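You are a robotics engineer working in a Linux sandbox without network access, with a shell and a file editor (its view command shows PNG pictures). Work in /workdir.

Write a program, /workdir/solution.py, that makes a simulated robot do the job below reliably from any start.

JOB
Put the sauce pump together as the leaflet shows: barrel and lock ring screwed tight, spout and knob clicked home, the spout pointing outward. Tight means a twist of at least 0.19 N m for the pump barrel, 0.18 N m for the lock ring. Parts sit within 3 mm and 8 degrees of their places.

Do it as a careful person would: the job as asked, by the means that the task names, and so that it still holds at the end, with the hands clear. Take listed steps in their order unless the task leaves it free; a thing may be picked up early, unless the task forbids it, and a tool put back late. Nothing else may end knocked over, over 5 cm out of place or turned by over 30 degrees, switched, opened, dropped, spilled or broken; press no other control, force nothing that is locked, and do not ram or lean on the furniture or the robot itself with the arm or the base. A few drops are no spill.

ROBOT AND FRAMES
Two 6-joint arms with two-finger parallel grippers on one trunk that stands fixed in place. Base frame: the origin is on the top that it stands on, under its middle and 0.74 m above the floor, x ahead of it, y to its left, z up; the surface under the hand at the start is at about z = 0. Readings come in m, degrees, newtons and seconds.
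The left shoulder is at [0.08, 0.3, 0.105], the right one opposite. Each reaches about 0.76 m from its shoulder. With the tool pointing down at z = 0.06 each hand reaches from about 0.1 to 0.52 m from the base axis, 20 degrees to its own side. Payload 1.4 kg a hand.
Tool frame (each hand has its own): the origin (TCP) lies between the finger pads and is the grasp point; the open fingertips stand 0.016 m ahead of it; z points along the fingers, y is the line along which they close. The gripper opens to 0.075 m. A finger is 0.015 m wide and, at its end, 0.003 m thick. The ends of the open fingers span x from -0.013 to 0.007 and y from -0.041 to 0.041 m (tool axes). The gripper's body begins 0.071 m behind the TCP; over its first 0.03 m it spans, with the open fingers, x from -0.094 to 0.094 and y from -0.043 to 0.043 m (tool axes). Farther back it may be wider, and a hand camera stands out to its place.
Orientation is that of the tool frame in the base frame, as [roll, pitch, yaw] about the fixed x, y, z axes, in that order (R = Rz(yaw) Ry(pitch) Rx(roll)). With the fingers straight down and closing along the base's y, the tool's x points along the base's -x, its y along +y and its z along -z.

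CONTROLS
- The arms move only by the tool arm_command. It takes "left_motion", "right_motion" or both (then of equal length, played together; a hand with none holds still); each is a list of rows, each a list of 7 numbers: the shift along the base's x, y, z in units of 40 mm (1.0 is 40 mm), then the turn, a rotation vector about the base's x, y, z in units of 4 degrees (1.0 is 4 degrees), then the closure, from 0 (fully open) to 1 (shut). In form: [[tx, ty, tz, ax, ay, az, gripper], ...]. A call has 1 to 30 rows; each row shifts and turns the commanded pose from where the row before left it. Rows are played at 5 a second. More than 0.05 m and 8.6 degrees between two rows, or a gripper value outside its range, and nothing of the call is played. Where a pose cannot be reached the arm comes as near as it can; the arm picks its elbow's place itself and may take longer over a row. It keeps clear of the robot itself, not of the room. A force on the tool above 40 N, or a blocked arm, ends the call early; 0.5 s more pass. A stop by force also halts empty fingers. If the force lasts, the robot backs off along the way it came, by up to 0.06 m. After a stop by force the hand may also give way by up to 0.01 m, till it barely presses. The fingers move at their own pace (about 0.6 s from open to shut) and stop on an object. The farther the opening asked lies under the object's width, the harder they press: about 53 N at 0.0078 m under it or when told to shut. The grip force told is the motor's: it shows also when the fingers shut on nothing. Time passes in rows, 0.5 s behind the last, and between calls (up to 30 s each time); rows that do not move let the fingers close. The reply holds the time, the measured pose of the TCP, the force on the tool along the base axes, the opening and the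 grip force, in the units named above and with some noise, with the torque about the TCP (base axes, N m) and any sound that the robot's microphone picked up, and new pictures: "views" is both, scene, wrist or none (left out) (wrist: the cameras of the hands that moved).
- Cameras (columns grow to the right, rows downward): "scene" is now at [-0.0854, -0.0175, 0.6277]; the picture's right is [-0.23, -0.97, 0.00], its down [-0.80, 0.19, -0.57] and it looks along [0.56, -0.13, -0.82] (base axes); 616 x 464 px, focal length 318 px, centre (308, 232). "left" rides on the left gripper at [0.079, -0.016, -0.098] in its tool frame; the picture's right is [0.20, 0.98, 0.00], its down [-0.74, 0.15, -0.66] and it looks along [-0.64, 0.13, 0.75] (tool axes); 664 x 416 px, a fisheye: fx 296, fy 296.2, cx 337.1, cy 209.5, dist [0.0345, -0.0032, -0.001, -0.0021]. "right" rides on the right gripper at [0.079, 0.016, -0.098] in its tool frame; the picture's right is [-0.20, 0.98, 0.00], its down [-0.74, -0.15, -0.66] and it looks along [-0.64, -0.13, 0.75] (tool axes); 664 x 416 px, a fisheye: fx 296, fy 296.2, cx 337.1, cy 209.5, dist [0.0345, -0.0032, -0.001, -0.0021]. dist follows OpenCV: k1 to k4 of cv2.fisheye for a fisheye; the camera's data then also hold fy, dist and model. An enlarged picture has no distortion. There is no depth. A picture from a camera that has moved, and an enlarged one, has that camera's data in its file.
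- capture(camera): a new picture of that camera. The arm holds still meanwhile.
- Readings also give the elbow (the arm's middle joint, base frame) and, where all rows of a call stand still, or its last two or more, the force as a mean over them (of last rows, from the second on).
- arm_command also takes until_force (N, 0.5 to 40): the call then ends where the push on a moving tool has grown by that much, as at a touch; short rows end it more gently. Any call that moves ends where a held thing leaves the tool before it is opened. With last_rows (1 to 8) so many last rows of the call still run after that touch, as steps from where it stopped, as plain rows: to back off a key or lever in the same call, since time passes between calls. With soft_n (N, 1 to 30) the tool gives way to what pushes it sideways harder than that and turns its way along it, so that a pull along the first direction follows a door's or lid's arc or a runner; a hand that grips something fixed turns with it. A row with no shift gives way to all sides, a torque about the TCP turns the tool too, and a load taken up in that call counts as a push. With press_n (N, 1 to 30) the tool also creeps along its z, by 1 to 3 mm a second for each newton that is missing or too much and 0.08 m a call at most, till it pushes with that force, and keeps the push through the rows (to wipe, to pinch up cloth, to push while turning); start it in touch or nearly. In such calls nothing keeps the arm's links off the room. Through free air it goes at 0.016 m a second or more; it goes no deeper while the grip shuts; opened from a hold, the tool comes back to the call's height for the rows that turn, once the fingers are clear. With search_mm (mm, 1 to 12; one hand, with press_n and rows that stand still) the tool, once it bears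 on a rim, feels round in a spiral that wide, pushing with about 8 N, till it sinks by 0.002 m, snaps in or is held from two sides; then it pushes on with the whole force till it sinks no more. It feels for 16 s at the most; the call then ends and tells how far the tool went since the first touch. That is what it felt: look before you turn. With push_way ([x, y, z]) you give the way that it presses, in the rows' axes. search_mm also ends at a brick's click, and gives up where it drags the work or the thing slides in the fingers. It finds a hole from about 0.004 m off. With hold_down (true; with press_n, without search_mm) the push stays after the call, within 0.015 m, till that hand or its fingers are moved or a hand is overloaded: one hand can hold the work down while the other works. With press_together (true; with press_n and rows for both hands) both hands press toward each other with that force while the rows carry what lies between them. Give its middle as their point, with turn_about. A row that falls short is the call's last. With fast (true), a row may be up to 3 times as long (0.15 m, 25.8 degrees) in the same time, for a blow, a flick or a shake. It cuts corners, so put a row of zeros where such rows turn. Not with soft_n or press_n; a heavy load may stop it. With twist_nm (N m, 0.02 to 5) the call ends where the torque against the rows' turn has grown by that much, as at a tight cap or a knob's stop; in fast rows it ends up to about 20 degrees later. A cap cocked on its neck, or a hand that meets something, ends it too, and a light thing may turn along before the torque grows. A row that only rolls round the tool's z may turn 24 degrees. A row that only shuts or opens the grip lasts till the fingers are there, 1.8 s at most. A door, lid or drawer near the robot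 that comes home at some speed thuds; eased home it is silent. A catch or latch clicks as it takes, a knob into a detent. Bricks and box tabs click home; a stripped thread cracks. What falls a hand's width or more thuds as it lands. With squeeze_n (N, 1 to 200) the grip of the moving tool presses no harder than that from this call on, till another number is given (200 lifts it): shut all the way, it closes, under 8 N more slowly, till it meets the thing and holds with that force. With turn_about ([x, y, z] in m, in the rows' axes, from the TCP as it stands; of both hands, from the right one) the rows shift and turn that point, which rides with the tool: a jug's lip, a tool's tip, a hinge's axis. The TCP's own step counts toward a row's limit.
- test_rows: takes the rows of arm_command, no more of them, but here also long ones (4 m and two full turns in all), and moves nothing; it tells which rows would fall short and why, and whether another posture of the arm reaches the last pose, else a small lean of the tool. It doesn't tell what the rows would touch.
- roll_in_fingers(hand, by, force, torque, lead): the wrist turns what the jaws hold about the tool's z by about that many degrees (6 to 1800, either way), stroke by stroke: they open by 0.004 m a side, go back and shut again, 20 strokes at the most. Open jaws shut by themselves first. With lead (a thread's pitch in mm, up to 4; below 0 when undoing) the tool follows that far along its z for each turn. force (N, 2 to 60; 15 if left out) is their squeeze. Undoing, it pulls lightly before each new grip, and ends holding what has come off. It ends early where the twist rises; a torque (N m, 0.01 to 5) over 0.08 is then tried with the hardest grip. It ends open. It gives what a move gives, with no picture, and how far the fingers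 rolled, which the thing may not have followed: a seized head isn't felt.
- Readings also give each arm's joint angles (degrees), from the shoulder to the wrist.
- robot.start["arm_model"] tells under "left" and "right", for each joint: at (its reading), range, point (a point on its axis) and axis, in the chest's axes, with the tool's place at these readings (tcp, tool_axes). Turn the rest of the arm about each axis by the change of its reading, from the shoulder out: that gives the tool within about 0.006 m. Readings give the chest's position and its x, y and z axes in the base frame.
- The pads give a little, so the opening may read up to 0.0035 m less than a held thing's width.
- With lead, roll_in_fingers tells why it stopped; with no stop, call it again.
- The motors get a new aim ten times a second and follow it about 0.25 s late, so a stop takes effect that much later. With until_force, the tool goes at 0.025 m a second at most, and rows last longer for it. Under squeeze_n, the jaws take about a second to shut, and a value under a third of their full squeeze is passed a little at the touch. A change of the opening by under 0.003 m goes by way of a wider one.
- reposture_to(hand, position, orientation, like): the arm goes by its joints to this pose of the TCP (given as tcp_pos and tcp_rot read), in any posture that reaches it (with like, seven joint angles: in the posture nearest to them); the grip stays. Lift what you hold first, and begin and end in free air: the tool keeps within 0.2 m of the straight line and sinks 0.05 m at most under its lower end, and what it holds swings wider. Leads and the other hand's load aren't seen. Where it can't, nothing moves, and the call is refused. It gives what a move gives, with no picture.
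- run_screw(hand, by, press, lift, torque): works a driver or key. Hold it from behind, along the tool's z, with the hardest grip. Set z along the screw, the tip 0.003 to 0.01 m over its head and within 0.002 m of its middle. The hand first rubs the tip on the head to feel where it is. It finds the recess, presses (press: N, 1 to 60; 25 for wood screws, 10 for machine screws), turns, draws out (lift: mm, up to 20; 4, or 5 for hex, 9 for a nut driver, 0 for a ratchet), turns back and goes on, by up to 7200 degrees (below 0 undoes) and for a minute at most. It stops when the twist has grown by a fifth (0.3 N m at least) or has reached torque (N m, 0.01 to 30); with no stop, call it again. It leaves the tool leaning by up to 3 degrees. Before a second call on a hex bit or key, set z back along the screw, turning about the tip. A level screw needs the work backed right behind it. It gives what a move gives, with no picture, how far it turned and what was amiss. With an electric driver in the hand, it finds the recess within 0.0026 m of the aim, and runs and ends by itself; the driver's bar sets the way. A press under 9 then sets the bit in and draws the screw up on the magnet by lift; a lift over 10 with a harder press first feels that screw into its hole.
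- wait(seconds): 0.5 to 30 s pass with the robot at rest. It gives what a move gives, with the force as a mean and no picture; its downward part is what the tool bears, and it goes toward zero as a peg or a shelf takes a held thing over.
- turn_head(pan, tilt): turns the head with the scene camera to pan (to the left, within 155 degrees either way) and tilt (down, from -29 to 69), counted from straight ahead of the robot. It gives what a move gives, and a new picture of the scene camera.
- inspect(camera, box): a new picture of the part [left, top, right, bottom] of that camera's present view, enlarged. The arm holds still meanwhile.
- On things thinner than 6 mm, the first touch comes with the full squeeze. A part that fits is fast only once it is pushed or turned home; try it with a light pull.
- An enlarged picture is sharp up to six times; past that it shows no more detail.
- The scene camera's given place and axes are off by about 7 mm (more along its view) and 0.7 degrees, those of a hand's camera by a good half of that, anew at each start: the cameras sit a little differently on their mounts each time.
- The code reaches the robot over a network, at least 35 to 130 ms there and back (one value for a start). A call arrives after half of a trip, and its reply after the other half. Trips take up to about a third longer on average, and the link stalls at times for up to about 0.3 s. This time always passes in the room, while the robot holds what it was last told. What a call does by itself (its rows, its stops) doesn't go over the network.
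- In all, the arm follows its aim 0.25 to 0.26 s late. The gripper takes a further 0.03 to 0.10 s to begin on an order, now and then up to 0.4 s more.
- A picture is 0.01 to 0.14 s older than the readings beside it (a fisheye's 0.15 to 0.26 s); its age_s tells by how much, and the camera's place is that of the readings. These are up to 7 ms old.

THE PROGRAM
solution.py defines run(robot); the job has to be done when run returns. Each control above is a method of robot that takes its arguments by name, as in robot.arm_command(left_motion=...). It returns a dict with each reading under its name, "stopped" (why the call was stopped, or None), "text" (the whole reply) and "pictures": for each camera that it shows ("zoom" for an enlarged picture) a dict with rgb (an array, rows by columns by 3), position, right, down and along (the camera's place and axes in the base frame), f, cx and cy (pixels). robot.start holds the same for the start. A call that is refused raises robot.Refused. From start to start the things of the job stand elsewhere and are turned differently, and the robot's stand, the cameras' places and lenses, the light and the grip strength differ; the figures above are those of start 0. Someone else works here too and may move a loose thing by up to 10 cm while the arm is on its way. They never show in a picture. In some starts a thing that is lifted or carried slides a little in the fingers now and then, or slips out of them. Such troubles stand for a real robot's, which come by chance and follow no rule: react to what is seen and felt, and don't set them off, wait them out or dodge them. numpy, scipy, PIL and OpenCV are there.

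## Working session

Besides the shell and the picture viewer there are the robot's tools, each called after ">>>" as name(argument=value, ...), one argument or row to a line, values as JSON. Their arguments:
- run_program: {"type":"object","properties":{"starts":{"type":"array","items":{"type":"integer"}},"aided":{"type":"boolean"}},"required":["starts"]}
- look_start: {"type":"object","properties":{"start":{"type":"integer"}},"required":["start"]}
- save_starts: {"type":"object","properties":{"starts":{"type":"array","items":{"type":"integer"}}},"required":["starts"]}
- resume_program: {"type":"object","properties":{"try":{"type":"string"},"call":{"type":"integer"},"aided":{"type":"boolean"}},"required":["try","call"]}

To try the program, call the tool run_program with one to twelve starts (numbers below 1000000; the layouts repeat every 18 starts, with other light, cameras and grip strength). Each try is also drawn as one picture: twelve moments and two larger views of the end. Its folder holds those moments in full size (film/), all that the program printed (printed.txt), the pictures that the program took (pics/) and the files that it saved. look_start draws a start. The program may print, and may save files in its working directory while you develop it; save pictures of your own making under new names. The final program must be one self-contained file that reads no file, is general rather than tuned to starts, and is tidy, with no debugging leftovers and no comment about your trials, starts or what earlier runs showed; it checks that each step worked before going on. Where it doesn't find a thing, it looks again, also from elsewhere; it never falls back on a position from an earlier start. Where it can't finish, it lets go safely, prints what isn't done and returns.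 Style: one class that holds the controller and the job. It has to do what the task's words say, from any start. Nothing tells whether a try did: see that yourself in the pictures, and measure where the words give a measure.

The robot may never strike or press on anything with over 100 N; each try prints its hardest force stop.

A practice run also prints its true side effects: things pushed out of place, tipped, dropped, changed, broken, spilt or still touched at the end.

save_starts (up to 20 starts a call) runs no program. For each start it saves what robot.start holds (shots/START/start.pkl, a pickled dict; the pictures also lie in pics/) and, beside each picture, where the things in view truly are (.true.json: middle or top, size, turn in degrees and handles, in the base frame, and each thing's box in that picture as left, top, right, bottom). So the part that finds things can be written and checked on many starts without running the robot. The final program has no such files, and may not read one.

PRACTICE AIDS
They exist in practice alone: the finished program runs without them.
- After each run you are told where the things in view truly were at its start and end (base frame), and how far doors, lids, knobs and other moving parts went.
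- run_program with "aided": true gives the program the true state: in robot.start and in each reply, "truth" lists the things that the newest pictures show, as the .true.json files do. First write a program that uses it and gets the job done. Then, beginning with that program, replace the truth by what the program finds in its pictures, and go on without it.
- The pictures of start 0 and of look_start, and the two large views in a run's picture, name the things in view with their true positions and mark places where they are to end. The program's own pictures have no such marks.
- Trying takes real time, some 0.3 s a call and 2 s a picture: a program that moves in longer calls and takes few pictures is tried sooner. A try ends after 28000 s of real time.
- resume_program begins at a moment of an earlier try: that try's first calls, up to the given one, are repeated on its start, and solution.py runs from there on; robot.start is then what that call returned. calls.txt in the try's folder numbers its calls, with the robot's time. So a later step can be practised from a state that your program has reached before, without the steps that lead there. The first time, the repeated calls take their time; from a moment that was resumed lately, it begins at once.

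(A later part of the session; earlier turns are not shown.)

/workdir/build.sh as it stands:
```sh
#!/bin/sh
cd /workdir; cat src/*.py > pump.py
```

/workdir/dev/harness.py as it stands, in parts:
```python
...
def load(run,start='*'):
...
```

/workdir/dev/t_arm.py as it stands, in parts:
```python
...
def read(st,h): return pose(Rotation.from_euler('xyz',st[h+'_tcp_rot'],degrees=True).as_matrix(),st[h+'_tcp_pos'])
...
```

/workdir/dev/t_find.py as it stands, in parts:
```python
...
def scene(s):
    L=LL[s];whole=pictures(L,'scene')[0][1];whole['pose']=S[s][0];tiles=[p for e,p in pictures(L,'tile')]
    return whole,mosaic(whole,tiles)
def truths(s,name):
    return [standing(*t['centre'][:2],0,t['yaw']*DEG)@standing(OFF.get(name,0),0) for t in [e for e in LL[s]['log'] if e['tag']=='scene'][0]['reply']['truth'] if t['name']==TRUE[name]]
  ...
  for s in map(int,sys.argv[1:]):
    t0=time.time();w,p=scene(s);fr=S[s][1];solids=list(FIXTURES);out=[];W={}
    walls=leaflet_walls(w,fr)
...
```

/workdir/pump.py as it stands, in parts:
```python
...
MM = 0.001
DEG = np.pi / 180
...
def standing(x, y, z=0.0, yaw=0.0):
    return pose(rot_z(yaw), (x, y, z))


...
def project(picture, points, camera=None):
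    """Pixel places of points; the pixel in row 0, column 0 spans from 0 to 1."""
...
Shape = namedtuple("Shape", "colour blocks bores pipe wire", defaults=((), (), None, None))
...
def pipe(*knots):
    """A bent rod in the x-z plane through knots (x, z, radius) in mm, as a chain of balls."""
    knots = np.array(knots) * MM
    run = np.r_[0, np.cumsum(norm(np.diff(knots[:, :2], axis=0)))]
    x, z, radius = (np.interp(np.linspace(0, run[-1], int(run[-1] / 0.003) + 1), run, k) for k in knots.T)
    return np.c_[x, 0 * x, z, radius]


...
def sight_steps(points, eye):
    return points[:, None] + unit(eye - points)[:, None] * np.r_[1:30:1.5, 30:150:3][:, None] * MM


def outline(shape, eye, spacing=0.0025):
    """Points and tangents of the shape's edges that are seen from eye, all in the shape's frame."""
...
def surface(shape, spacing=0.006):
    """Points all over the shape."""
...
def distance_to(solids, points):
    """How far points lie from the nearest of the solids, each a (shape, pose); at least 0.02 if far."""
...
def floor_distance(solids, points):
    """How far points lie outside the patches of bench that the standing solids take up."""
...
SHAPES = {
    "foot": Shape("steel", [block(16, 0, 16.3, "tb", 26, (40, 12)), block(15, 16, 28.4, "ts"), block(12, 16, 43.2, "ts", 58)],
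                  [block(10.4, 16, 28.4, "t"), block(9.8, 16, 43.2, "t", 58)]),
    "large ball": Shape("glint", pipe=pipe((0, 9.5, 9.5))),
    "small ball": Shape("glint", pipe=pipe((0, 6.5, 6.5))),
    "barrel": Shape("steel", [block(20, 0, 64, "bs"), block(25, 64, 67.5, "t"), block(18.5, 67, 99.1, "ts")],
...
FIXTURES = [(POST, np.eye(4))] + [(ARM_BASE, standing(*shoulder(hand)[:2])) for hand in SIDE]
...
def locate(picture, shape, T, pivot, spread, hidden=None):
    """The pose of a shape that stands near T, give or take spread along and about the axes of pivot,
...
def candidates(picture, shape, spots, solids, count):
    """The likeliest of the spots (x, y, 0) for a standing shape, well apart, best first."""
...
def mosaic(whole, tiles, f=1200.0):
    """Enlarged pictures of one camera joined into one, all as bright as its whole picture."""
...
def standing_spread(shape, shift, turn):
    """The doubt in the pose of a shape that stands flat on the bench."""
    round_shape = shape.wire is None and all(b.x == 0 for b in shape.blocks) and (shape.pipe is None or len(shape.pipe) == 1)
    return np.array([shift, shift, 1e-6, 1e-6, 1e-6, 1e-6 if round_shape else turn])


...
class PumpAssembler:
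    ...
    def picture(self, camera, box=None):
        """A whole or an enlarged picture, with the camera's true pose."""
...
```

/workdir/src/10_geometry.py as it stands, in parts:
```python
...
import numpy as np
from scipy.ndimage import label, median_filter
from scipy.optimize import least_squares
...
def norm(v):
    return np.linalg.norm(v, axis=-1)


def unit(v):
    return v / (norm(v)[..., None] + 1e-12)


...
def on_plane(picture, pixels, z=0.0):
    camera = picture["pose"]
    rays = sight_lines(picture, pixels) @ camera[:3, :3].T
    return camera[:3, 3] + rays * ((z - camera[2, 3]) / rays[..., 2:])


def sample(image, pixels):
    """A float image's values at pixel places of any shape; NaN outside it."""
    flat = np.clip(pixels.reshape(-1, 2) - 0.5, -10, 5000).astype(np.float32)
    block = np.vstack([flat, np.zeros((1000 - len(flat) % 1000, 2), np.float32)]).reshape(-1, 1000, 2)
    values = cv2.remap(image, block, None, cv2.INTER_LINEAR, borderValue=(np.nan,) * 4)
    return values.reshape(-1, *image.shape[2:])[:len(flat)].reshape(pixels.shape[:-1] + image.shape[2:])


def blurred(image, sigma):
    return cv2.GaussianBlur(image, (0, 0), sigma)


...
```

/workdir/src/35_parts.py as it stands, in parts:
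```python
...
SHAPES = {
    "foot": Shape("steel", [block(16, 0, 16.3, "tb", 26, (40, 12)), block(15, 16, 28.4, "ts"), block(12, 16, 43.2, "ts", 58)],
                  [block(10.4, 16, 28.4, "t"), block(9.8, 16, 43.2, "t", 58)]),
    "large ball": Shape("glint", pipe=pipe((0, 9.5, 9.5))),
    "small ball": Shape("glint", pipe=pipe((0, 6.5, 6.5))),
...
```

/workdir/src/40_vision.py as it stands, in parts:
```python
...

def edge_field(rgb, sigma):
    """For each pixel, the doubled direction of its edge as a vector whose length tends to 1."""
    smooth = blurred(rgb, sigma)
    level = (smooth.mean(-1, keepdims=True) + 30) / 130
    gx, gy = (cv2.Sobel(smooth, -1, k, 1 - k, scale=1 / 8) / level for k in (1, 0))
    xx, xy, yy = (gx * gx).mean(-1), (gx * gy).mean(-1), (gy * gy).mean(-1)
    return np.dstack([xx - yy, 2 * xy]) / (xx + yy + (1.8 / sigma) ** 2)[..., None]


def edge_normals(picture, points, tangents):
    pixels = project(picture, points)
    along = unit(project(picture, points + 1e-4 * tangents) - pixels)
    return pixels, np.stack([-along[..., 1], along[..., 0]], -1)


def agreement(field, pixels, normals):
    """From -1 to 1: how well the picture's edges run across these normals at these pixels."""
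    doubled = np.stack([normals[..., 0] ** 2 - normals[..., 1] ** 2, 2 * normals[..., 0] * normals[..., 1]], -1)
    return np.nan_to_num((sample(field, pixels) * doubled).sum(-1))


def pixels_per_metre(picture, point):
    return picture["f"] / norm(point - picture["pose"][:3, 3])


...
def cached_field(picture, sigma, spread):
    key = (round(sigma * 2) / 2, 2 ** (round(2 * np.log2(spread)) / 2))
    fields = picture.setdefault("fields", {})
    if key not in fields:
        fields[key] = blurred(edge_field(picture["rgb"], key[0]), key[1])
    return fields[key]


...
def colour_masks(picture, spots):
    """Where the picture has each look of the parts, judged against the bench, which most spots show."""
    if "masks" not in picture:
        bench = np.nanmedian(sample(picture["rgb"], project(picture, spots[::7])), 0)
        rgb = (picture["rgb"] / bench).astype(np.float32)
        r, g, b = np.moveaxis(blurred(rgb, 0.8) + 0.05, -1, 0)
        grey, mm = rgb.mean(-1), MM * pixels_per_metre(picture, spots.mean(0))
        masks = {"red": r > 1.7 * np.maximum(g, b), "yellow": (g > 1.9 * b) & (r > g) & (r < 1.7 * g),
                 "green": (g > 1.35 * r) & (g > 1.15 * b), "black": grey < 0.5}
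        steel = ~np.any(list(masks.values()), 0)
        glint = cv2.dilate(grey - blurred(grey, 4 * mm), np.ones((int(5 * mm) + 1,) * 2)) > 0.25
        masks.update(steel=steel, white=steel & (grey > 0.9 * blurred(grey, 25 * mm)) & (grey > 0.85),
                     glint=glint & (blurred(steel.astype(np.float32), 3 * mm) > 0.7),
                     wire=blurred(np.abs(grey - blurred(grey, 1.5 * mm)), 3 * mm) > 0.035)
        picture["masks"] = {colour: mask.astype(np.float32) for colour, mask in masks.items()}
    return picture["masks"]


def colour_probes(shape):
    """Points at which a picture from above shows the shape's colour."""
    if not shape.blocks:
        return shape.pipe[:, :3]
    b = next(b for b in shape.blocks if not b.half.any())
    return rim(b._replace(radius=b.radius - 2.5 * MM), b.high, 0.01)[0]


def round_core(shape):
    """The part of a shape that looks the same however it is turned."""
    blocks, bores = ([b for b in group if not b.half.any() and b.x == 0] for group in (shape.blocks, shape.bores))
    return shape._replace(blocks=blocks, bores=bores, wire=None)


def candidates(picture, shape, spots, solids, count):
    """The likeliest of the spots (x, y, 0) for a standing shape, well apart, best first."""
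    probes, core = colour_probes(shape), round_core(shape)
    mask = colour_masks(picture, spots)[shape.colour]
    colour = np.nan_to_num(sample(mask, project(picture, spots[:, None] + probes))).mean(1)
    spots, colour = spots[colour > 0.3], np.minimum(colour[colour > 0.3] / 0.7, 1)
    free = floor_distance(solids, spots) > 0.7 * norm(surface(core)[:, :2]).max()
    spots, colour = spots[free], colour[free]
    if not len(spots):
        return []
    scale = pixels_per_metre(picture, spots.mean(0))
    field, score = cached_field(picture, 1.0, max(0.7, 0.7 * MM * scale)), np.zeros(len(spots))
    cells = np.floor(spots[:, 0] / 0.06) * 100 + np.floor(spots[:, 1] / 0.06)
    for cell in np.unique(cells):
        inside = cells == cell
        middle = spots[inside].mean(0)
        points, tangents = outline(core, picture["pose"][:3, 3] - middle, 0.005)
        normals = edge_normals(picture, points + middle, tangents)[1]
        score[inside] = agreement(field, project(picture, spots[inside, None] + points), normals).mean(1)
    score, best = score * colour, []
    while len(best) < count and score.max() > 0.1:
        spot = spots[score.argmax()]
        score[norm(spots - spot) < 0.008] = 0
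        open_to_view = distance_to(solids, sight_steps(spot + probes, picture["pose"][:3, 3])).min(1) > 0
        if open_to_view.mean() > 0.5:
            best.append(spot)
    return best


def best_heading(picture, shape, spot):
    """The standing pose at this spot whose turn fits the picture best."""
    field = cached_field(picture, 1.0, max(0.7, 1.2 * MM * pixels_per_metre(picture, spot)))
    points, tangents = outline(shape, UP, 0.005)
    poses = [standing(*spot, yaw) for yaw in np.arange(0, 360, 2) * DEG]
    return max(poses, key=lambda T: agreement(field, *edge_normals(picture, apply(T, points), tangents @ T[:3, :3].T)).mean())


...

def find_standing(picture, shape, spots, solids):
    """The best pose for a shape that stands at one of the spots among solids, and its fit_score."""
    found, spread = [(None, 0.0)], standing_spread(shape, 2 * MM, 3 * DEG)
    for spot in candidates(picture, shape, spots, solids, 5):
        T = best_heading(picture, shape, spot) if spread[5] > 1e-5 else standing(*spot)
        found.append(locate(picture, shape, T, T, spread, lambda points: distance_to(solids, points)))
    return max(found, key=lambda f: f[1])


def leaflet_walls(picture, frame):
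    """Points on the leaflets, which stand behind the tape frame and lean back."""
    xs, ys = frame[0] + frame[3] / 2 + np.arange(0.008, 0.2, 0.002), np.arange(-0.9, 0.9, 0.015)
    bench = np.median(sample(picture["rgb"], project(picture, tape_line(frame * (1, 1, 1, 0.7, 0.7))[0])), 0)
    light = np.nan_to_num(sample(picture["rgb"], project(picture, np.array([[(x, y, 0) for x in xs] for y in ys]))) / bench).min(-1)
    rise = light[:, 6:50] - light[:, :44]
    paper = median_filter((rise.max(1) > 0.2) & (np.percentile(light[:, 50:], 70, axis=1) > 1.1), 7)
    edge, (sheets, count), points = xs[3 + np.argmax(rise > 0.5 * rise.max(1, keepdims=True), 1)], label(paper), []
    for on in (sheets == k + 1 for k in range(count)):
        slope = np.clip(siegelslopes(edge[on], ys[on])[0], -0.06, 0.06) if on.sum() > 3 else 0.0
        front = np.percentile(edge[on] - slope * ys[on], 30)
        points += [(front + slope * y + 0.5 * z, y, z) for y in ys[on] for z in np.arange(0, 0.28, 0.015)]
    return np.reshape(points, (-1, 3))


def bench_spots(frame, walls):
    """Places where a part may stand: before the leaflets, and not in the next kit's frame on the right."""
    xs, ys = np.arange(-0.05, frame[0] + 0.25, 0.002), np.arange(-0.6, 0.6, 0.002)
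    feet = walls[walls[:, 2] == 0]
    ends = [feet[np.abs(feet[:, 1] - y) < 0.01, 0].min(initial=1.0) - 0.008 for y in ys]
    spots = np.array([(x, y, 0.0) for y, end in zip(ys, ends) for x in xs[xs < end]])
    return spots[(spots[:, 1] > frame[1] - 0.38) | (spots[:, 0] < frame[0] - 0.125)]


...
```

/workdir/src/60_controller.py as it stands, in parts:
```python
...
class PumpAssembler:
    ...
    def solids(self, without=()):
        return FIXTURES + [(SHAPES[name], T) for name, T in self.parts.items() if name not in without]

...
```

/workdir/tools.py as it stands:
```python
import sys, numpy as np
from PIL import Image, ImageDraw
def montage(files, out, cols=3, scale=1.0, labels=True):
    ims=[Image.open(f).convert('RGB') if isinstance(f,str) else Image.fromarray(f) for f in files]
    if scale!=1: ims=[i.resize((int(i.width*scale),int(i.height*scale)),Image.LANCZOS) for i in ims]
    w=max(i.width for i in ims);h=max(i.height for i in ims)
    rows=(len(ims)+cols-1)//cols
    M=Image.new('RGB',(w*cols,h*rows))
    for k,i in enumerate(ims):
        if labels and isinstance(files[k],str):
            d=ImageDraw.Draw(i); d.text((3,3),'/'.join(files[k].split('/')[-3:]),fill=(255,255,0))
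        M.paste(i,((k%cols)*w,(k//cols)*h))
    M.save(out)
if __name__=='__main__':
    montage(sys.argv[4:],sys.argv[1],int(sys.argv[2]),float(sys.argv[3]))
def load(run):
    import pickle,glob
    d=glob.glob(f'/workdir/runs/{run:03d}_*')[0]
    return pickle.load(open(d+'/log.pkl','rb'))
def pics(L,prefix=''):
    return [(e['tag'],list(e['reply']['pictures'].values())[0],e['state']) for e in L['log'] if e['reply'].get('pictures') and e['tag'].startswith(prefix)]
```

>>> run_program(
  starts=[0],
  aided=true,
)

```text
start 0: the program ran to its end; ended at 284 s after 145 calls; force stops 0; side effects: none; picture: runs/012_start0/film.png
truly, at the start (base frame, m): valve foot middle [0.172, 0.018, 0.022], turned -99.0 degrees; large ball middle [0.241, -0.008, 0.01], turned -103.0 degrees; small ball middle [0.322, -0.217, 0.007], turned 2.0 degrees; return spring middle [0.173, -0.191, 0.018], turned -171.0 degrees; plunger middle [0.254, -0.063, 0.05], turned -151.0 degrees; lid gasket middle [0.319, 0.005, 0.004], turned 174.0 degrees; pump lid middle [0.426, 0.031, 0.007], turned -89.0 degrees; portion collar middle [0.406, -0.236, 0.005], turned -87.0 degrees; portion collar middle [0.352, -0.323, 0.005], turned 129.0 degrees; pump barrel middle [0.283, 0.142, 0.05], turned 43.0 degrees; spout tube middle [0.403, -0.129, 0.068], turned 6.0 degrees; lock ring middle [0.521, -0.269, 0.009], turned 26.0 degrees; plunger knob middle [0.273, -0.35, 0.012], turned 17.0 degrees; jet strainer middle [0.391, -0.453, 0.016], turned 90.0 degrees; jet strainer middle [0.347, -0.453, 0.016], turned 90.0 degrees; jet strainer middle [0.303, -0.453, 0.016], turned 90.0 degrees
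truly, at the end (base frame, m): valve foot middle [0.169, 0.007, 0.022], turned 89.0 degrees; large ball middle [0.267, -0.033, 0.01], turned -163.0 degrees; small ball middle [0.322, -0.217, 0.007], turned 2.0 degrees; return spring middle [0.173, -0.191, 0.018], turned -171.0 degrees; plunger middle [0.254, -0.063, 0.05], turned -151.0 degrees; lid gasket middle [0.319, 0.005, 0.004], turned 174.0 degrees; pump lid middle [0.426, 0.031, 0.007], turned -89.0 degrees; portion collar middle [0.406, -0.236, 0.005], turned -87.0 degrees; portion collar middle [0.352, -0.323, 0.005], turned 129.0 degrees; pump barrel middle [0.283, 0.142, 0.05], turned 43.0 degrees; spout tube middle [0.403, -0.129, 0.068], turned 6.0 degrees; lock ring middle [0.521, -0.269, 0.009], turned 26.0 degrees; plunger knob middle [0.273, -0.35, 0.012], turned 17.0 degrees; drying block middle [0.323, -0.137, 0.017], turned -84.0 degrees; jet strainer middle [0.303, -0.453, 0.016], turned 90.0 degrees; jet strainer middle [0.347, -0.453, 0.016], turned 90.0 degrees
## checkpoint cal call 96 clock 182.0 cpu 39
  [100] fit foot 0.67 at [176.36  44.43  -0.  ] d [ 0.48  0.43 -0.  ] w [ 0.   -0.    0.17]
  [107] fit foot 0.60 at [177.57  42.34  52.05] d [0.29 0.25 0.94] w [ 0.8  -0.32  0.11]
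  [109] fit foot 0.58 at [182.71   7.33  24.35] d [ 0.05 -0.08  0.01] w [ 0.02 -0.17  0.1 ]
  [115] fit foot 0.62 at [180.33   0.08  -0.  ] d [ 0.33  0.08 -0.  ] w [-0.    0.   -0.37]
  [121] fit foot 0.56 at [181.4   -0.34  -0.  ] d [ 1.08 -0.42 -0.  ] w [-0.    0.    0.39]
  [129] fit foot 0.61 at [184.4    3.61  50.52] d [-0.12 -0.41  0.21] w [-0.4   0.16  0.3 ]
  [131] fit foot 0.61 at [167.73 -20.35  26.71] d [ 0.25 -0.09  0.21] w [ 0.22 -0.24  0.32]
  [137] fit foot 0.61 at [169.84 -19.33  -0.  ] d [-0.16  0.67 -0.  ] w [-0.   -0.   -0.53]
  [140] fit foot 0.68 at [169.39 -18.81  -0.  ] d [-0.61  1.19 -0.  ] w [-0.    0.   -0.48]
## checkpoint foot call 141 clock 273.2 cpu 45
  [145] fit large ball 0.27 at [ 318.81 -218.63    0.  ] d [-0.18 -1.57 -0.  ] w [ 0. -0. -0.]
Traceback (most recent call last):
  File "/workdir/dev/rig.py", line 26, in guarded
    try: f(job)
         ~^^^^^
  File "solution.py", line 15, in go
    j.pick(h,name,held,take);j.show(h,'picked')
    ~~~~~~^^^^^^^^^^^^^^^^^^
  File "/workdir/pump.py", line 1257, in pick
    raise Trouble(f"the {name} is not where it was")
pump.Trouble: the large ball is not where it was
```

```bash
cd /workdir && wc -l src/* pump.py && cat > dev/t_b2.py <<'EOF'
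import sys;sys.path[:0]=['/workdir','/workdir/dev']
from rig import *
from harness import *
from tools import montage
L=load(12,0);n,st,_=pickle.load(open(L['dir']+'/cp_cal.pkl','rb'))
P=[(e,picture(L,e)) for e in L['log'][:25] if e['reply']['pictures']]
whole=P[1][1];whole['pose']=st['scene_camera'];p=mosaic(whole,[q for e,q in P[2:14]])
print({k:v[:2,3] for k,v in st['parts'].items() if 'ball' in k})
solids=FIXTURES+[(SHAPES[n],T) for n,T in st['parts'].items() if 'ball' not in n]
for n in ('large ball','small ball'):
    for c in candidates(p,SHAPES[n],st['spots'],solids,5):
        T,sc=locate(p,SHAPES[n],standing(*c),standing(*c),standing_spread(SHAPES[n],2*MM,0),lambda q:distance_to(solids,q));print(n,c*1e3,T[:2,3]*1e3,sc)
ims=[]
for c in ((.241,-.008,.0095),(.322,-.217,.0065)):
    u=project(p,np.array(c));k=45
    ims.append(cv2.resize(cv2.getRectSubPix(p['rgb'],(2*k,2*k),tuple(map(float,u))),None,fx=4,fy=4,interpolation=cv2.INTER_CUBIC).clip(0,255).astype(np.uint8))
ims.append(cv2.imread(L['dir']+'/fit_0145_large_ball.jpg')[...,::-1].copy())
montage(ims,'/workdir/tmp/a.png',3,1)
EOF
rm -f tmp/a.png; python3 dev/t_b2.py
```

```text
   215 src/10_geometry.py
   195 src/20_calibration.py
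   174 src/30_shapes.py
    29 src/35_parts.py
   249 src/40_vision.py
   169 src/50_planning.py
   173 src/60_controller.py
   118 src/70_handling.py
  1322 pump.py
  2644 total
{'large ball': array([ 0.32, -0.22]), 'small ball': array([ 0.5 , -0.16])}
large ball [ 318. -216.    0.] [ 318.99 -217.06] 0.6182789919966394
large ball [240.  -8.   0.] [240.46  -8.38] 0.6067874295465071
large ball [ 498. -162.    0.] [ 494.42 -156.61] 0.5072275695323546
large ball [  52. -426.    0.] [  57.93 -425.17] 0.34133529226634013
large ball [288. 468.   0.] [282.71 462.67] 0.28471404709280856
small ball [ 322. -216.    0.] [ 321.17 -217.12] 0.598071313742526
small ball [ 496. -160.    0.] [ 495.66 -159.59] 0.5542158670800917
small ball [238.  -8.   0.] [236.99  -7.74] 0.3955149912456753
small ball [532. -10.   0.] [530.83 -11.41] 0.362575560725271
small ball [246.  -8.   0.] [236.91  -7.68] 0.38078314727983475
```

View /workdir/tmp/a.png

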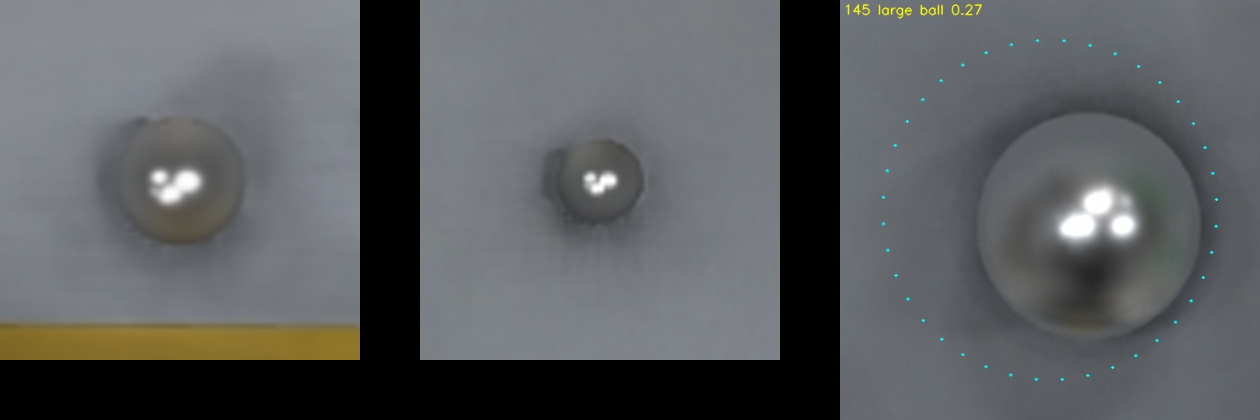

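```bash
cd /workdir && python3 - <<'EOF'
s=open('src/40_vision.py').read()
s=s.replace('''    """For each pixel, the doubled direction of its edge as a vector whose length tends to 1."""
    smooth = blurred(rgb, sigma)
    level = (smooth.mean(-1, keepdims=True) + 30) / 130
    gx, gy = (cv2.Sobel(smooth, -1, k, 1 - k, scale=1 / 8) / level for k in (1, 0))
    xx, xy, yy = (gx * gx).mean(-1), (gx * gy).mean(-1), (gy * gy).mean(-1)
    return np.dstack([xx - yy, 2 * xy]) / (xx + yy + (1.8 / sigma) ** 2)[..., None]
''','''    """For each pixel, the doubled direction of its edge as a vector whose length tends to 1.
    Soft shadows hardly count."""
    smooth = blurred(rgb, sigma)
    level = (smooth.mean(-1, keepdims=True) + 30) / 130
    gx, gy = (cv2.Sobel(smooth, -1, k, 1 - k, scale=1 / 8) / level for k in (1, 0))
    xx, xy, yy = (gx * gx).mean(-1), (gx * gy).mean(-1), (gy * gy).mean(-1)
    slope = np.sqrt(xx + yy) + 1e-6
    crest = np.maximum(slope - 0.9 * blurred(np.minimum(slope, 5 / sigma), 2.5 * sigma), 0) ** 2
    return np.dstack([xx - yy, 2 * xy]) * (crest / (crest + (0.8 / sigma) ** 2) / slope ** 2)[..., None]
''')
s=s.replace('''        glint = cv2.dilate(grey - blurred(grey, 4 * mm), np.ones((int(5 * mm) + 1,) * 2)) > 0.25
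''','''        glint = blurred(grey, 1.5 * mm) - blurred(grey, 5 * mm) > 0.12
''')
open('src/40_vision.py','w').write(s)
EOF
./build.sh; python3 dev/t_b2.py;  (python3 dev/t_find.py 1 2 3 4 5 6 > tmp/o1.txt 2>&1 &) ; python3 dev/t_find.py 7 8 9 10 11 12 > tmp/o2.txt 2>&1; sleep 5; cat tmp/o1.txt tmp/o2.txt
```

```text
{'large ball': array([ 0.32, -0.22]), 'small ball': array([ 0.5 , -0.16])}
large ball [240.  -8.   0.] [240.47  -8.38] 0.5421694582904146
large ball [ 318. -216.    0.] [ 318.98 -217.04] 0.37814730942475394
large ball [ 496. -162.    0.] [ 494.4  -156.59] 0.5062564657565006
large ball [  52. -426.    0.] [  57.93 -425.2 ] 0.3365110158003969
large ball [ 50. 428.   0.] [ 55.61 426.5 ] 0.3734627935489379
small ball [ 496. -160.    0.] [ 494.9  -158.21] 0.3457609706527612
small ball [ 320. -216.    0.] [ 321.17 -217.12] 0.5310224442450096
small ball [238.  -8.   0.] [236.93  -7.75] 0.2779530274520633
small ball [532. -10.   0.] [532.85 -10.29] 0.35165863712013845
small ball [ 96. 566.   0.] [ 96.93 566.1 ] 0.28978002239067724
1 lid:0.88 stand:0.78(1.8) spout:0.72(1.5) barrel:0.60 foot:0.71 plunger:0.78 gasket:0.95 knob:0.83 ring:0.65 collar:0.91 second :0.88 spring:0.43 large b:0.52 small b:0.60 ??[ 0.203 -0.133] 23
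2 lid:0.90 stand:0.80 spout:0.76 barrel:0.63 foot:0.68 plunger:0.73 gasket:0.97 knob:0.78 ring:0.68 collar:0.88 second :0.86 spring:0.51(1.3) large b:0.65 small b:0.71 21
3 lid:0.88 stand:0.79 spout:0.71 barrel:0.68 foot:0.69 plunger:0.75 gasket:0.94 knob:0.83 ring:0.63 collar:0.86 second :0.84 spring:0.52 large b:0.43 small b:0.66 21
4 lid:0.87 stand:0.77 spout:0.66 barrel:0.62 foot:0.63 plunger:0.79 gasket:0.97 knob:0.85 ring:0.70 collar:0.88 second :0.85 spring:0.44 large b:0.51 small b:0.62 21
5 lid:0.86 stand:0.79 spout:0.62 barrel:0.62 foot:0.64 plunger:0.72 gasket:0.97 knob:0.81 ring:0.74 collar:0.92 second :0.80 spring:0.38 large b:0.68 small b:0.38 WRONG[ 0.546 -0.158][0.336 0.17 ] 22
6 lid:0.89 stand:0.80 spout:0.63(1.6) barrel:0.67 foot:0.72 plunger:0.70 gasket:0.98 knob:0.82 ring:0.69 collar:0.87 second :0.86 spring:0.44 large b:0.79 small b:0.53 24
7 lid:0.91 stand:0.71 spout:0.68 barrel:0.72 foot:0.64 plunger:0.77 gasket:0.95 knob:0.88 ring:0.70 collar:0.87 second :0.80 spring:0.45 large b:0.55 small b:0.48(3.0) 23
8 lid:0.89 stand:0.81 spout:0.72 barrel:0.69 foot:0.62 plunger:0.74 gasket:0.97 knob:0.82 ring:0.71 collar:0.95 second :0.82 spring:0.51 large b:0.48 small b:0.68 ??[0.227 0.103] 21
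9 lid:0.86 stand:0.77(1.9) spout:0.55(1.4) barrel:0.68 foot:0.67 plunger:0.71 gasket:0.95 knob:0.80 ring:0.69 collar:0.91 second :0.87 spring:0.51(1.7) large b:0.77 small b:0.54 ??[ 0.123 -0.026] 22
10 lid:0.88 stand:0.77 spout:0.75 barrel:0.67 foot:0.75 plunger:0.67 gasket:0.97 knob:0.82 ring:0.64 collar:0.85 second :0.80 spring:0.44 large b:0.41 small b:0.66 21
11 lid:0.88 stand:0.75 spout:0.74 barrel:0.64(1.6) foot:0.70 plunger:0.76 gasket:0.96 knob:0.80 ring:0.68 collar:0.89 second :0.34 WRONG[0.201 0.013][ 0.157 -0.366] spring:0.46 large b:0.77 small b:0.56 ??[ 0.131 -0.089] 23
12 lid:0.91 stand:0.79 spout:0.66 barrel:0.70 foot:0.68 plunger:0.66 gasket:0.96 knob:0.87 ring:0.72 collar:0.88 second :0.79 spring:0.43(1.9) large b:0.75 small b:0.78 ??[ 0.206 -0.024] 22
```

```bash
cd /workdir && python3 - <<'EOF'
s=open('src/40_vision.py').read()
a=s.index('def candidates');b=s.index('def best_heading')
s=s[:a]+'''def colour_score(picture, shape, spots):
    """From 0 to 1: how much of the shape's colour the picture shows for it at each of the spots."""
    pixels = project(picture, spots[..., None, :] + colour_probes(shape))
    return np.minimum(np.nan_to_num(sample(picture["masks"][shape.colour], pixels)).mean(-1) / 0.7, 1)


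def in_sight(picture, shape, spot, solids):
    return (distance_to(solids, sight_steps(spot + colour_probes(shape), picture["pose"][:3, 3])).min(1) > MM).mean() > 0.4


def candidates(picture, shape, spots, solids, count):
    """The likeliest of the spots (x, y, 0) for a standing shape, well apart, best first."""
    core = round_core(shape)
    spots = spots[colour_score(picture, shape, spots) > 0.4]
    spots = spots[floor_distance(solids, spots) > 0.7 * norm(surface(core)[:, :2]).max()]
    if not len(spots):
        return []
    scale = pixels_per_metre(picture, spots.mean(0))
    field, score = cached_field(picture, 1.0, max(0.7, 0.7 * MM * scale)), np.zeros(len(spots))
    cells = np.floor(spots[:, 0] / 0.06) * 100 + np.floor(spots[:, 1] / 0.06)
    for cell in np.unique(cells):
        inside = cells == cell
        middle = spots[inside].mean(0)
        points, tangents = outline(core, picture["pose"][:3, 3] - middle, 0.005)
        normals = edge_normals(picture, points + middle, tangents)[1]
        score[inside] = agreement(field, project(picture, spots[inside, None] + points), normals).mean(1)
    score, best = score * colour_score(picture, shape, spots), []
    while len(best) < count and score.max() > 0.1:
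        spot = spots[score.argmax()]
        score[norm(spots - spot) < 0.008] = 0
        if in_sight(picture, shape, spot, solids):
            best.append(spot)
    return best


'''+s[b:]
s=s.replace('''    found, spread = [(None, 0.0)], standing_spread(shape, 2 * MM, 3 * DEG)
''','''    found, spread = [(None, 0.0)], standing_spread(shape, 1.5 * MM, 3 * DEG)
    colour_masks(picture, spots)
''')
s=s.replace('''        found.append(locate(picture, shape, T, T, spread, lambda points: distance_to(solids, points)))
''','''        T, score = locate(picture, shape, T, T, spread, lambda points: distance_to(solids, points))
        found.append((T, score * colour_score(picture, shape, T[:3, 3]) * in_sight(picture, shape, T[:3, 3], solids)))
''')
open('src/40_vision.py','w').write(s)
EOF
./build.sh; cat > dev/t_c.py <<'EOF'
import sys;sys.path[:0]=['/workdir','/workdir/dev']
from t_find import *
s=11
W,walls,fr=pickle.load(open(f'/workdir/tmp/world{s}.pkl','rb'));w,p=scene(s);spots=bench_spots(fr,walls);colour_masks(p,spots)
T=truths(s,'collar');print(fr,[t[:2,3] for t in T])
for t in T: print(colour_score(p,SHAPES['collar'],t[:3,3]),norm(spots-t[:3,3]).min(),in_sight(p,SHAPES['collar'],t[:3,3],FIXTURES),floor_distance(FIXTURES,t[None,:3,3]))
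EOF
python3 dev/t_c.py
```

```text
[ 0.35  -0.04  -0.     0.268  0.568] [array([ 0.157, -0.366]), array([ 0.313, -0.135])]
1.0 0.0009999999999998066 False [0.06]
1.0 0.0014142135623725469 True [0.227]
```

```bash
cd /workdir && python3 - <<'EOF'
s=open('src/40_vision.py').read()
s=s.replace('''    return spots[(spots[:, 1] > frame[1] - 0.38) | (spots[:, 0] < frame[0] - 0.125)]
''','''    next_frame = (spots[:, 1] < frame[1] - 0.38) & (spots[:, 0] > frame[0] - 0.125)
    return spots[~next_frame & (floor_distance(FIXTURES, spots) > 0)]
''')
open('src/40_vision.py','w').write(s)
s=open('src/60_controller.py').read()
s=s.replace("return FIXTURES + [(SHAPES","return [(SHAPES")
open('src/60_controller.py','w').write(s)
EOF
sed -i 's/solids=list(FIXTURES)/solids=[]/' dev/t_find.py; sed -i 's/solids=FIXTURES+/colour_masks(p,st["spots"]);solids=/; s/print(n,c\*1e3,T\[:2,3\]\*1e3,sc)/print(n,c*1e3,T[:2,3]*1e3,sc,colour_score(p,SHAPES[n],T[:3,3]),in_sight(p,SHAPES[n],T[:3,3],solids))/' dev/t_b2.py
./build.sh; python3 dev/t_b2.py;  (python3 dev/t_find.py 1 2 3 4 5 6 > tmp/o1.txt 2>&1 &) ; python3 dev/t_find.py 7 8 9 10 11 12 > tmp/o2.txt 2>&1; sleep 5; cat tmp/o1.txt tmp/o2.txt | sed 's/lid:.*collar:/collar:/'
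```

```text
{'large ball': array([ 0.32, -0.22]), 'small ball': array([ 0.5 , -0.16])}
large ball [240.  -8.   0.] [240.47  -8.38] 0.5421694582904146 1.0 True
large ball [ 318. -216.    0.] [ 318.98 -217.04] 0.37814730942475394 1.0 True
large ball [ 496. -162.    0.] [ 494.4  -156.59] 0.5062564657565006 1.0 False
large ball [  52. -426.    0.] [  57.91 -425.11] 0.23767312836085722 0.0 True
large ball [ 50. 428.   0.] [ 55.61 426.51] 0.27276663772563514 0.0 True
small ball [ 496. -160.    0.] [ 494.9  -158.21] 0.3457609706527612 1.0 True
small ball [ 320. -216.    0.] [ 321.17 -217.12] 0.5310224442450096 1.0 True
small ball [238.  -8.   0.] [236.93  -7.75] 0.2779530274520633 0.0 True
small ball [532. -10.   0.] [532.85 -10.29] 0.35165863712013845 1.0 True
small ball [ 96. 566.   0.] [ 96.93 566.1 ] 0.28978002239067724 0.011160715 True
1 collar:0.91 second :0.88 spring:0.43 large b:0.52 small b:0.60 ??[ 0.203 -0.133] 22
2 collar:0.88 second :0.86 spring:0.51(1.2) large b:0.65 small b:0.71 23
3 collar:0.86 second :0.84 spring:0.52 large b:0.44 small b:0.65 23
4 collar:0.88 second :0.85 spring:0.44 large b:0.51 small b:0.62 20
5 collar:0.92 second :0.80 spring:0.37(2.4) large b:0.68 small b:0.37 WRONG[ 0.599 -0.157][0.336 0.17 ] 22
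6 collar:0.87 second :0.86 spring:0.43 large b:0.79 small b:0.53 24
7 collar:0.87 second :0.80 spring:0.40(1.5) large b:0.55 small b:0.39 WRONG[0.142 0.552][ 0.315 -0.315] 24
8 collar:0.95 second :0.82 spring:0.51 large b:0.48 small b:0.68 ??[0.227 0.103] 22
9 collar:0.91 second :0.87 spring:0.50 large b:0.77 small b:0.32 ??[ 0.134 -0.553] 23
10 collar:0.85 second :0.80 spring:0.44 large b:0.41 small b:0.66 22
11 collar:0.89 second :0.87 spring:0.46 large b:0.77 small b:0.38 ??[ 0.486 -0.284] 23
12 collar:0.88 second :0.79 spring:0.44(1.6) large b:0.75 small b:0.78 ??[ 0.206 -0.024] 22
```

```bash
cd /workdir && cat > dev/t_glint.py <<'EOF'
import sys;sys.path[:0]=['/workdir','/workdir/dev']
from t_find import *
KNOWN={1:(.203,-.133),8:(.227,.103),9:(.1215,-.0285),11:(.131,-.089),12:(.206,-.024)}
for s in range(1,13):
    W,walls,fr=pickle.load(open(f'/workdir/tmp/world{s}.pkl','rb'));w,p=scene(s);spots=bench_spots(fr,walls)
    grey=p['rgb'].mean(-1);tree=cKDTree(spots[:,:2])
    mm=MM*pixels_per_metre(p,spots.mean(0))
    back=cv2.medianBlur(grey.clip(0,255).astype(np.uint8),int(8*mm)*2+1).astype(np.float32)
    hot=(blurred(grey,.7)>back*1.45+10).astype(np.uint8)
    n,lab,st,c=cv2.connectedComponentsWithStats(cv2.dilate(hot,np.ones((3,3))))
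    solids=[(SHAPES[k],T) for k,T in W.items() if 'ball' not in k];out=[]
    for k in range(1,n):
        if not 4<st[k,4]<400: continue
        X=on_plane(p,c[k]+.5,.008)
        if tree.query(X[:2])[0]>.003 or distance_to(solids,sight_steps(X[None],p['pose'][:3,3])).min()<1.5*MM: continue
        m=MM*pixels_per_metre(p,X);tag='FALSE'
        for nm,r in (('large ball',.0095),('small ball',.0065)):
            for t in [T[:2,3] for T in truths(s,nm)]+([np.array(KNOWN[s])] if nm[0]=='s' and s in KNOWN else []):
                if norm(t-X[:2])<.008: tag=nm[0]+str(((on_plane(p,c[k]+.5,r)[:2]-t)*1e3).round(1))
        sc=[locate(p,SHAPES[nm],T,T,standing_spread(SHAPES[nm],.5*MM,0),lambda q:distance_to(solids,q))[1] for nm,r in (('large ball',.0095),('small ball',.0065)) for T in [standing(*on_plane(p,c[k]+.5,r)[:2])]]
        ys,xs=np.nonzero((lab==k)&(hot>0))
        if tag!='FALSE' or max(sc)>.3: out.append(f"{tag} a{len(xs)/m/m:.0f} pk{(grey/back)[ys,xs].max():.1f} sc{sc[0]:.2f}/{sc[1]:.2f}")
    print(s,' | '.join(out))
EOF
python3 dev/t_glint.py
```

```text
1 l[-0.4  0.5] a34 pk2.9 sc0.52/0.40 | s[-0.6  0.7] a13 pk2.7 sc0.25/0.60
2 FALSE a102 pk2.0 sc0.37/0.54 | s[-1.1 -0. ] a11 pk2.4 sc0.27/0.71 | l[-1.5  0.4] a23 pk2.4 sc0.65/0.31
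3 FALSE a60 pk2.8 sc0.42/0.44 | FALSE a26 pk3.5 sc-0.03/0.36 | FALSE a96 pk2.0 sc0.39/0.51 | FALSE a47 pk2.0 sc0.00/0.39 | FALSE a2 pk1.5 sc0.10/0.37 | s[-0.6  0.5] a13 pk2.6 sc0.20/0.66 | l[-1.   0.6] a27 pk2.6 sc0.43/0.37 | FALSE a70 pk3.8 sc0.04/0.38
4 s[-0.1  0.6] a14 pk2.7 sc0.20/0.62 | l[-1.6  0.3] a37 pk3.1 sc0.51/0.33 | FALSE a66 pk3.9 sc0.01/0.48
5 FALSE a120 pk2.2 sc0.26/0.35 | FALSE a12 pk1.7 sc0.04/0.34 | l[-1.2  1.5] a33 pk2.8 sc0.68/0.37
6 FALSE a58 pk2.7 sc0.44/0.44 | FALSE a112 pk2.2 sc0.26/0.43 | FALSE a62 pk1.9 sc0.09/0.37 | s[-0.7 -0.4] a15 pk2.9 sc0.34/0.53 | l[-1.9 -0.1] a26 pk2.4 sc0.79/0.40
7 l[-1.1  0.5] a29 pk2.6 sc0.55/0.24 | s[-1.2 -0.3] a17 pk2.8 sc0.41/0.44 | FALSE a72 pk4.5 sc0.03/0.38
8 FALSE a125 pk2.0 sc0.29/0.33 | l[-0.   0.1] a33 pk3.0 sc0.47/0.30 | FALSE a23 pk3.5 sc-0.03/0.35 | s[-0.8  1.1] a14 pk2.9 sc0.20/0.68
9 l[-1.2 -0.4] a45 pk2.8 sc0.77/0.23 | s[-1.   0.7] a16 pk2.7 sc0.35/0.63
10 l[-0.1  1.3] a30 pk3.1 sc0.41/0.40 | s[-0.  -0.1] a16 pk3.5 sc0.22/0.66 | FALSE a65 pk4.4 sc0.06/0.35
11 FALSE a123 pk2.2 sc0.23/0.51 | l[-0.7  0. ] a36 pk3.3 sc0.77/0.64 | FALSE a22 pk3.5 sc-0.02/0.36 | s[-2.3 -1.6] a16 pk2.8 sc0.30/0.66
12 s[-0.8  0.2] a14 pk2.9 sc0.23/0.78 | l[-0.9 -0. ] a32 pk2.9 sc0.75/0.38 | FALSE a27 pk2.6 sc0.06/0.33/workdir/dev/t_glint.py:22: RuntimeWarning: divide by zero encountered in divide
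  if tag!='FALSE' or max(sc)>.3: out.append(f"{tag} a{len(xs)/m/m:.0f} pk{(grey/back)[ys,xs].max():.1f} sc{sc[0]:.2f}/{sc[1]:.2f}")
/workdir/dev/t_glint.py:22: RuntimeWarning: invalid value encountered in divide
  if tag!='FALSE' or max(sc)>.3: out.append(f"{tag} a{len(xs)/m/m:.0f} pk{(grey/back)[ys,xs].max():.1f} sc{sc[0]:.2f}/{sc[1]:.2f}")
```

```bash
cd /workdir && python3 - <<'EOF'
s=open('src/40_vision.py').read()
s=s.replace('''        glint = blurred(grey, 1.5 * mm) - blurred(grey, 5 * mm) > 0.12
''','')
s=s.replace('''                     glint=glint & (blurred(steel.astype(np.float32), 3 * mm) > 0.7),
''','')
s=s.replace('''    if not shape.blocks:
        return shape.pipe[:, :3]
    b = next''','''    b = next''')
a=s.index('def find_standing');b=s.index('def leaflet_walls')
s=s[:a]+'''def find_ball(picture, shape, spots, solids):
    """A ball is known by the glint of the lamps in it, whose size goes with its own."""
    radius, eye, grey = shape.pipe[0, 3], picture["pose"][:3, 3], picture["rgb"].mean(-1)
    window = 2 * int(0.008 * pixels_per_metre(picture, spots.mean(0))) + 1
    around = cv2.medianBlur(np.clip(grey, 1, 255).astype(np.uint8), min(window, 99)).astype(np.float32)
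    bench = np.nanmedian(sample(grey, project(picture, spots[::7])))
    hot = ((blurred(grey, 0.7) > 1.45 * around + 10) & (around > 0.45 * bench) & (around < 1.15 * bench)).astype(np.uint8)
    count, blobs, _, centres = cv2.connectedComponentsWithStats(cv2.dilate(hot, np.ones((3, 3))))
    found, areas = [(None, 0.0)], np.bincount(blobs[hot > 0], minlength=count)
    for area, pixel, peak in zip(areas[1:], centres[1:] + 0.5, maximum(grey / around, blobs, range(1, count))):
        mirror = radius * unit(unit(eye - on_plane(picture, pixel)) + LAMP_WAY)
        glint = on_plane(picture, pixel, radius + mirror[2])
        T = standing(*(glint - mirror)[:2])
        likely = np.exp(-3 * np.log((area + 0.1) / (0.35 * (radius * pixels_per_metre(picture, glint)) ** 2)) ** 2)
        if (peak > 1.9 and likely > 0.3 and norm(spots - T[:3, 3]).min() < 3 * MM and floor_distance(solids, T[None, :3, 3]) > 0.6 * radius
                and distance_to(solids, sight_steps(glint[None], eye)).min() > 1.5 * MM):
            T, score = locate(picture, shape, T, T, standing_spread(shape, 0.6 * MM, 0), lambda points: distance_to(solids, points))
            found.append((T, (score + 0.2) * likely))
    return max(found, key=lambda f: f[1])


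def find_standing(picture, shape, spots, solids):
    """The best pose for a shape that stands at one of the spots among solids, and a score up to 1."""
    if not shape.blocks:
        return find_ball(picture, shape, spots, solids)
    found, spread = [(None, 0.0)], standing_spread(shape, 1.5 * MM, 3 * DEG)
    colour_masks(picture, spots)
    for spot in candidates(picture, shape, spots, solids, 5):
        T = best_heading(picture, shape, spot) if spread[5] > 1e-5 else standing(*spot)
        found.append(locate(picture, shape, T, T, spread, lambda points: distance_to(solids, points)))
    return max(found, key=lambda f: f[1])


'''+s[b:]
a=s.index('def colour_score');b=s.index('def best_heading')
s=s[:a]+'''def candidates(picture, shape, spots, solids, count):
    """The likeliest of the spots (x, y, 0) for a standing shape, well apart, best first."""
    probes, core, eye = colour_probes(shape), round_core(shape), picture["pose"][:3, 3]
    mask = colour_masks(picture, spots)[shape.colour]
    colour = np.nan_to_num(sample(mask, project(picture, spots[:, None] + probes))).mean(1)
    keep = colour > 0.3
    keep[keep] = floor_distance(solids, spots[keep]) > 0.7 * norm(surface(core)[:, :2]).max()
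    spots, score = spots[keep], np.minimum(colour[keep] / 0.7, 1)
    if not len(spots):
        return []
    field = cached_field(picture, 1.0, max(0.7, 0.7 * MM * pixels_per_metre(picture, spots.mean(0))))
    cells = np.floor(spots[:, 0] / 0.06) * 100 + np.floor(spots[:, 1] / 0.06)
    for inside in (cells == cell for cell in np.unique(cells)):
        middle = spots[inside].mean(0)
        points, tangents = outline(core, eye - middle, 0.005)
        normals = edge_normals(picture, points + middle, tangents)[1]
        score[inside] *= agreement(field, project(picture, spots[inside, None] + points), normals).mean(1)
    best = []
    while len(best) < count and score.max() > 0.1:
        spot = spots[score.argmax()]
        score[norm(spots - spot) < 0.008] = 0
        if (distance_to(solids, sight_steps(spot + probes, eye)).min(1) > 0).mean() > 0.4:
            best.append(spot)
    return best


'''+s[b:]
s=s.replace('''    colour_masks(picture, spots)
    for spot''','''    for spot''')
s=s.replace('''def edge_field(rgb, sigma):''','''LAMP_WAY = np.array([-0.6, 0.0, 0.8])


def edge_field(rgb, sigma):''')
open('src/40_vision.py','w').write(s)
s=open('src/10_geometry.py').read()
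s=s.replace("import label, median_filter","import label, maximum, median_filter")
open('src/10_geometry.py','w').write(s)
s=open('src/35_parts.py').read()
s=s.replace('Shape("glint"','Shape("steel"')
open('src/35_parts.py','w').write(s)
EOF
./build.sh; (python3 dev/t_find.py 1 2 3 4 5 6 > tmp/o1.txt 2>&1 &) ; python3 dev/t_find.py 7 8 9 10 11 12 > tmp/o2.txt 2>&1; sleep 5; cat tmp/o1.txt tmp/o2.txt | sed 's/lid:.*collar:/collar:/'
```

```text
1 collar:0.91 second :0.88 spring:0.43 large b:0.72 small b:0.77 ??[ 0.203 -0.133] 22
2 collar:0.88 second :0.86 spring:0.51(1.2) large b:0.61 small b:0.74 23
3 collar:0.86 second :0.84 spring:0.52 large b:0.57 small b:0.81 23
4 collar:0.88 second :0.85 spring:0.44 large b:0.67 small b:0.80 21
5 collar:0.92 second :0.80 spring:0.37(2.4) large b:0.88 small b:0.31 WRONG[ 0.05  -0.404][0.336 0.17 ] 22
6 collar:0.87 second :0.86 spring:0.43 large b:0.83 small b:0.73 23
7 collar:0.87 second :0.80 spring:0.40(1.5) large b:0.73 small b:0.66(3.1) 24
8 collar:0.95 second :0.82 spring:0.51 large b:0.67 small b:0.87 ??[0.227 0.103] 22
9 collar:0.91 second :0.87 spring:0.50 large b:0.70 small b:0.73 ??[ 0.123 -0.026] 22
10 collar:0.85 second :0.80 spring:0.44 large b:0.60 small b:0.84 22
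11 collar:0.89 second :0.87 spring:0.46 large b:0.94 small b:0.86 ??[ 0.129 -0.091] 23
12 collar:0.88 second :0.79 spring:0.44(1.6) large b:0.95 small b:0.98 ??[ 0.206 -0.024] 23
```

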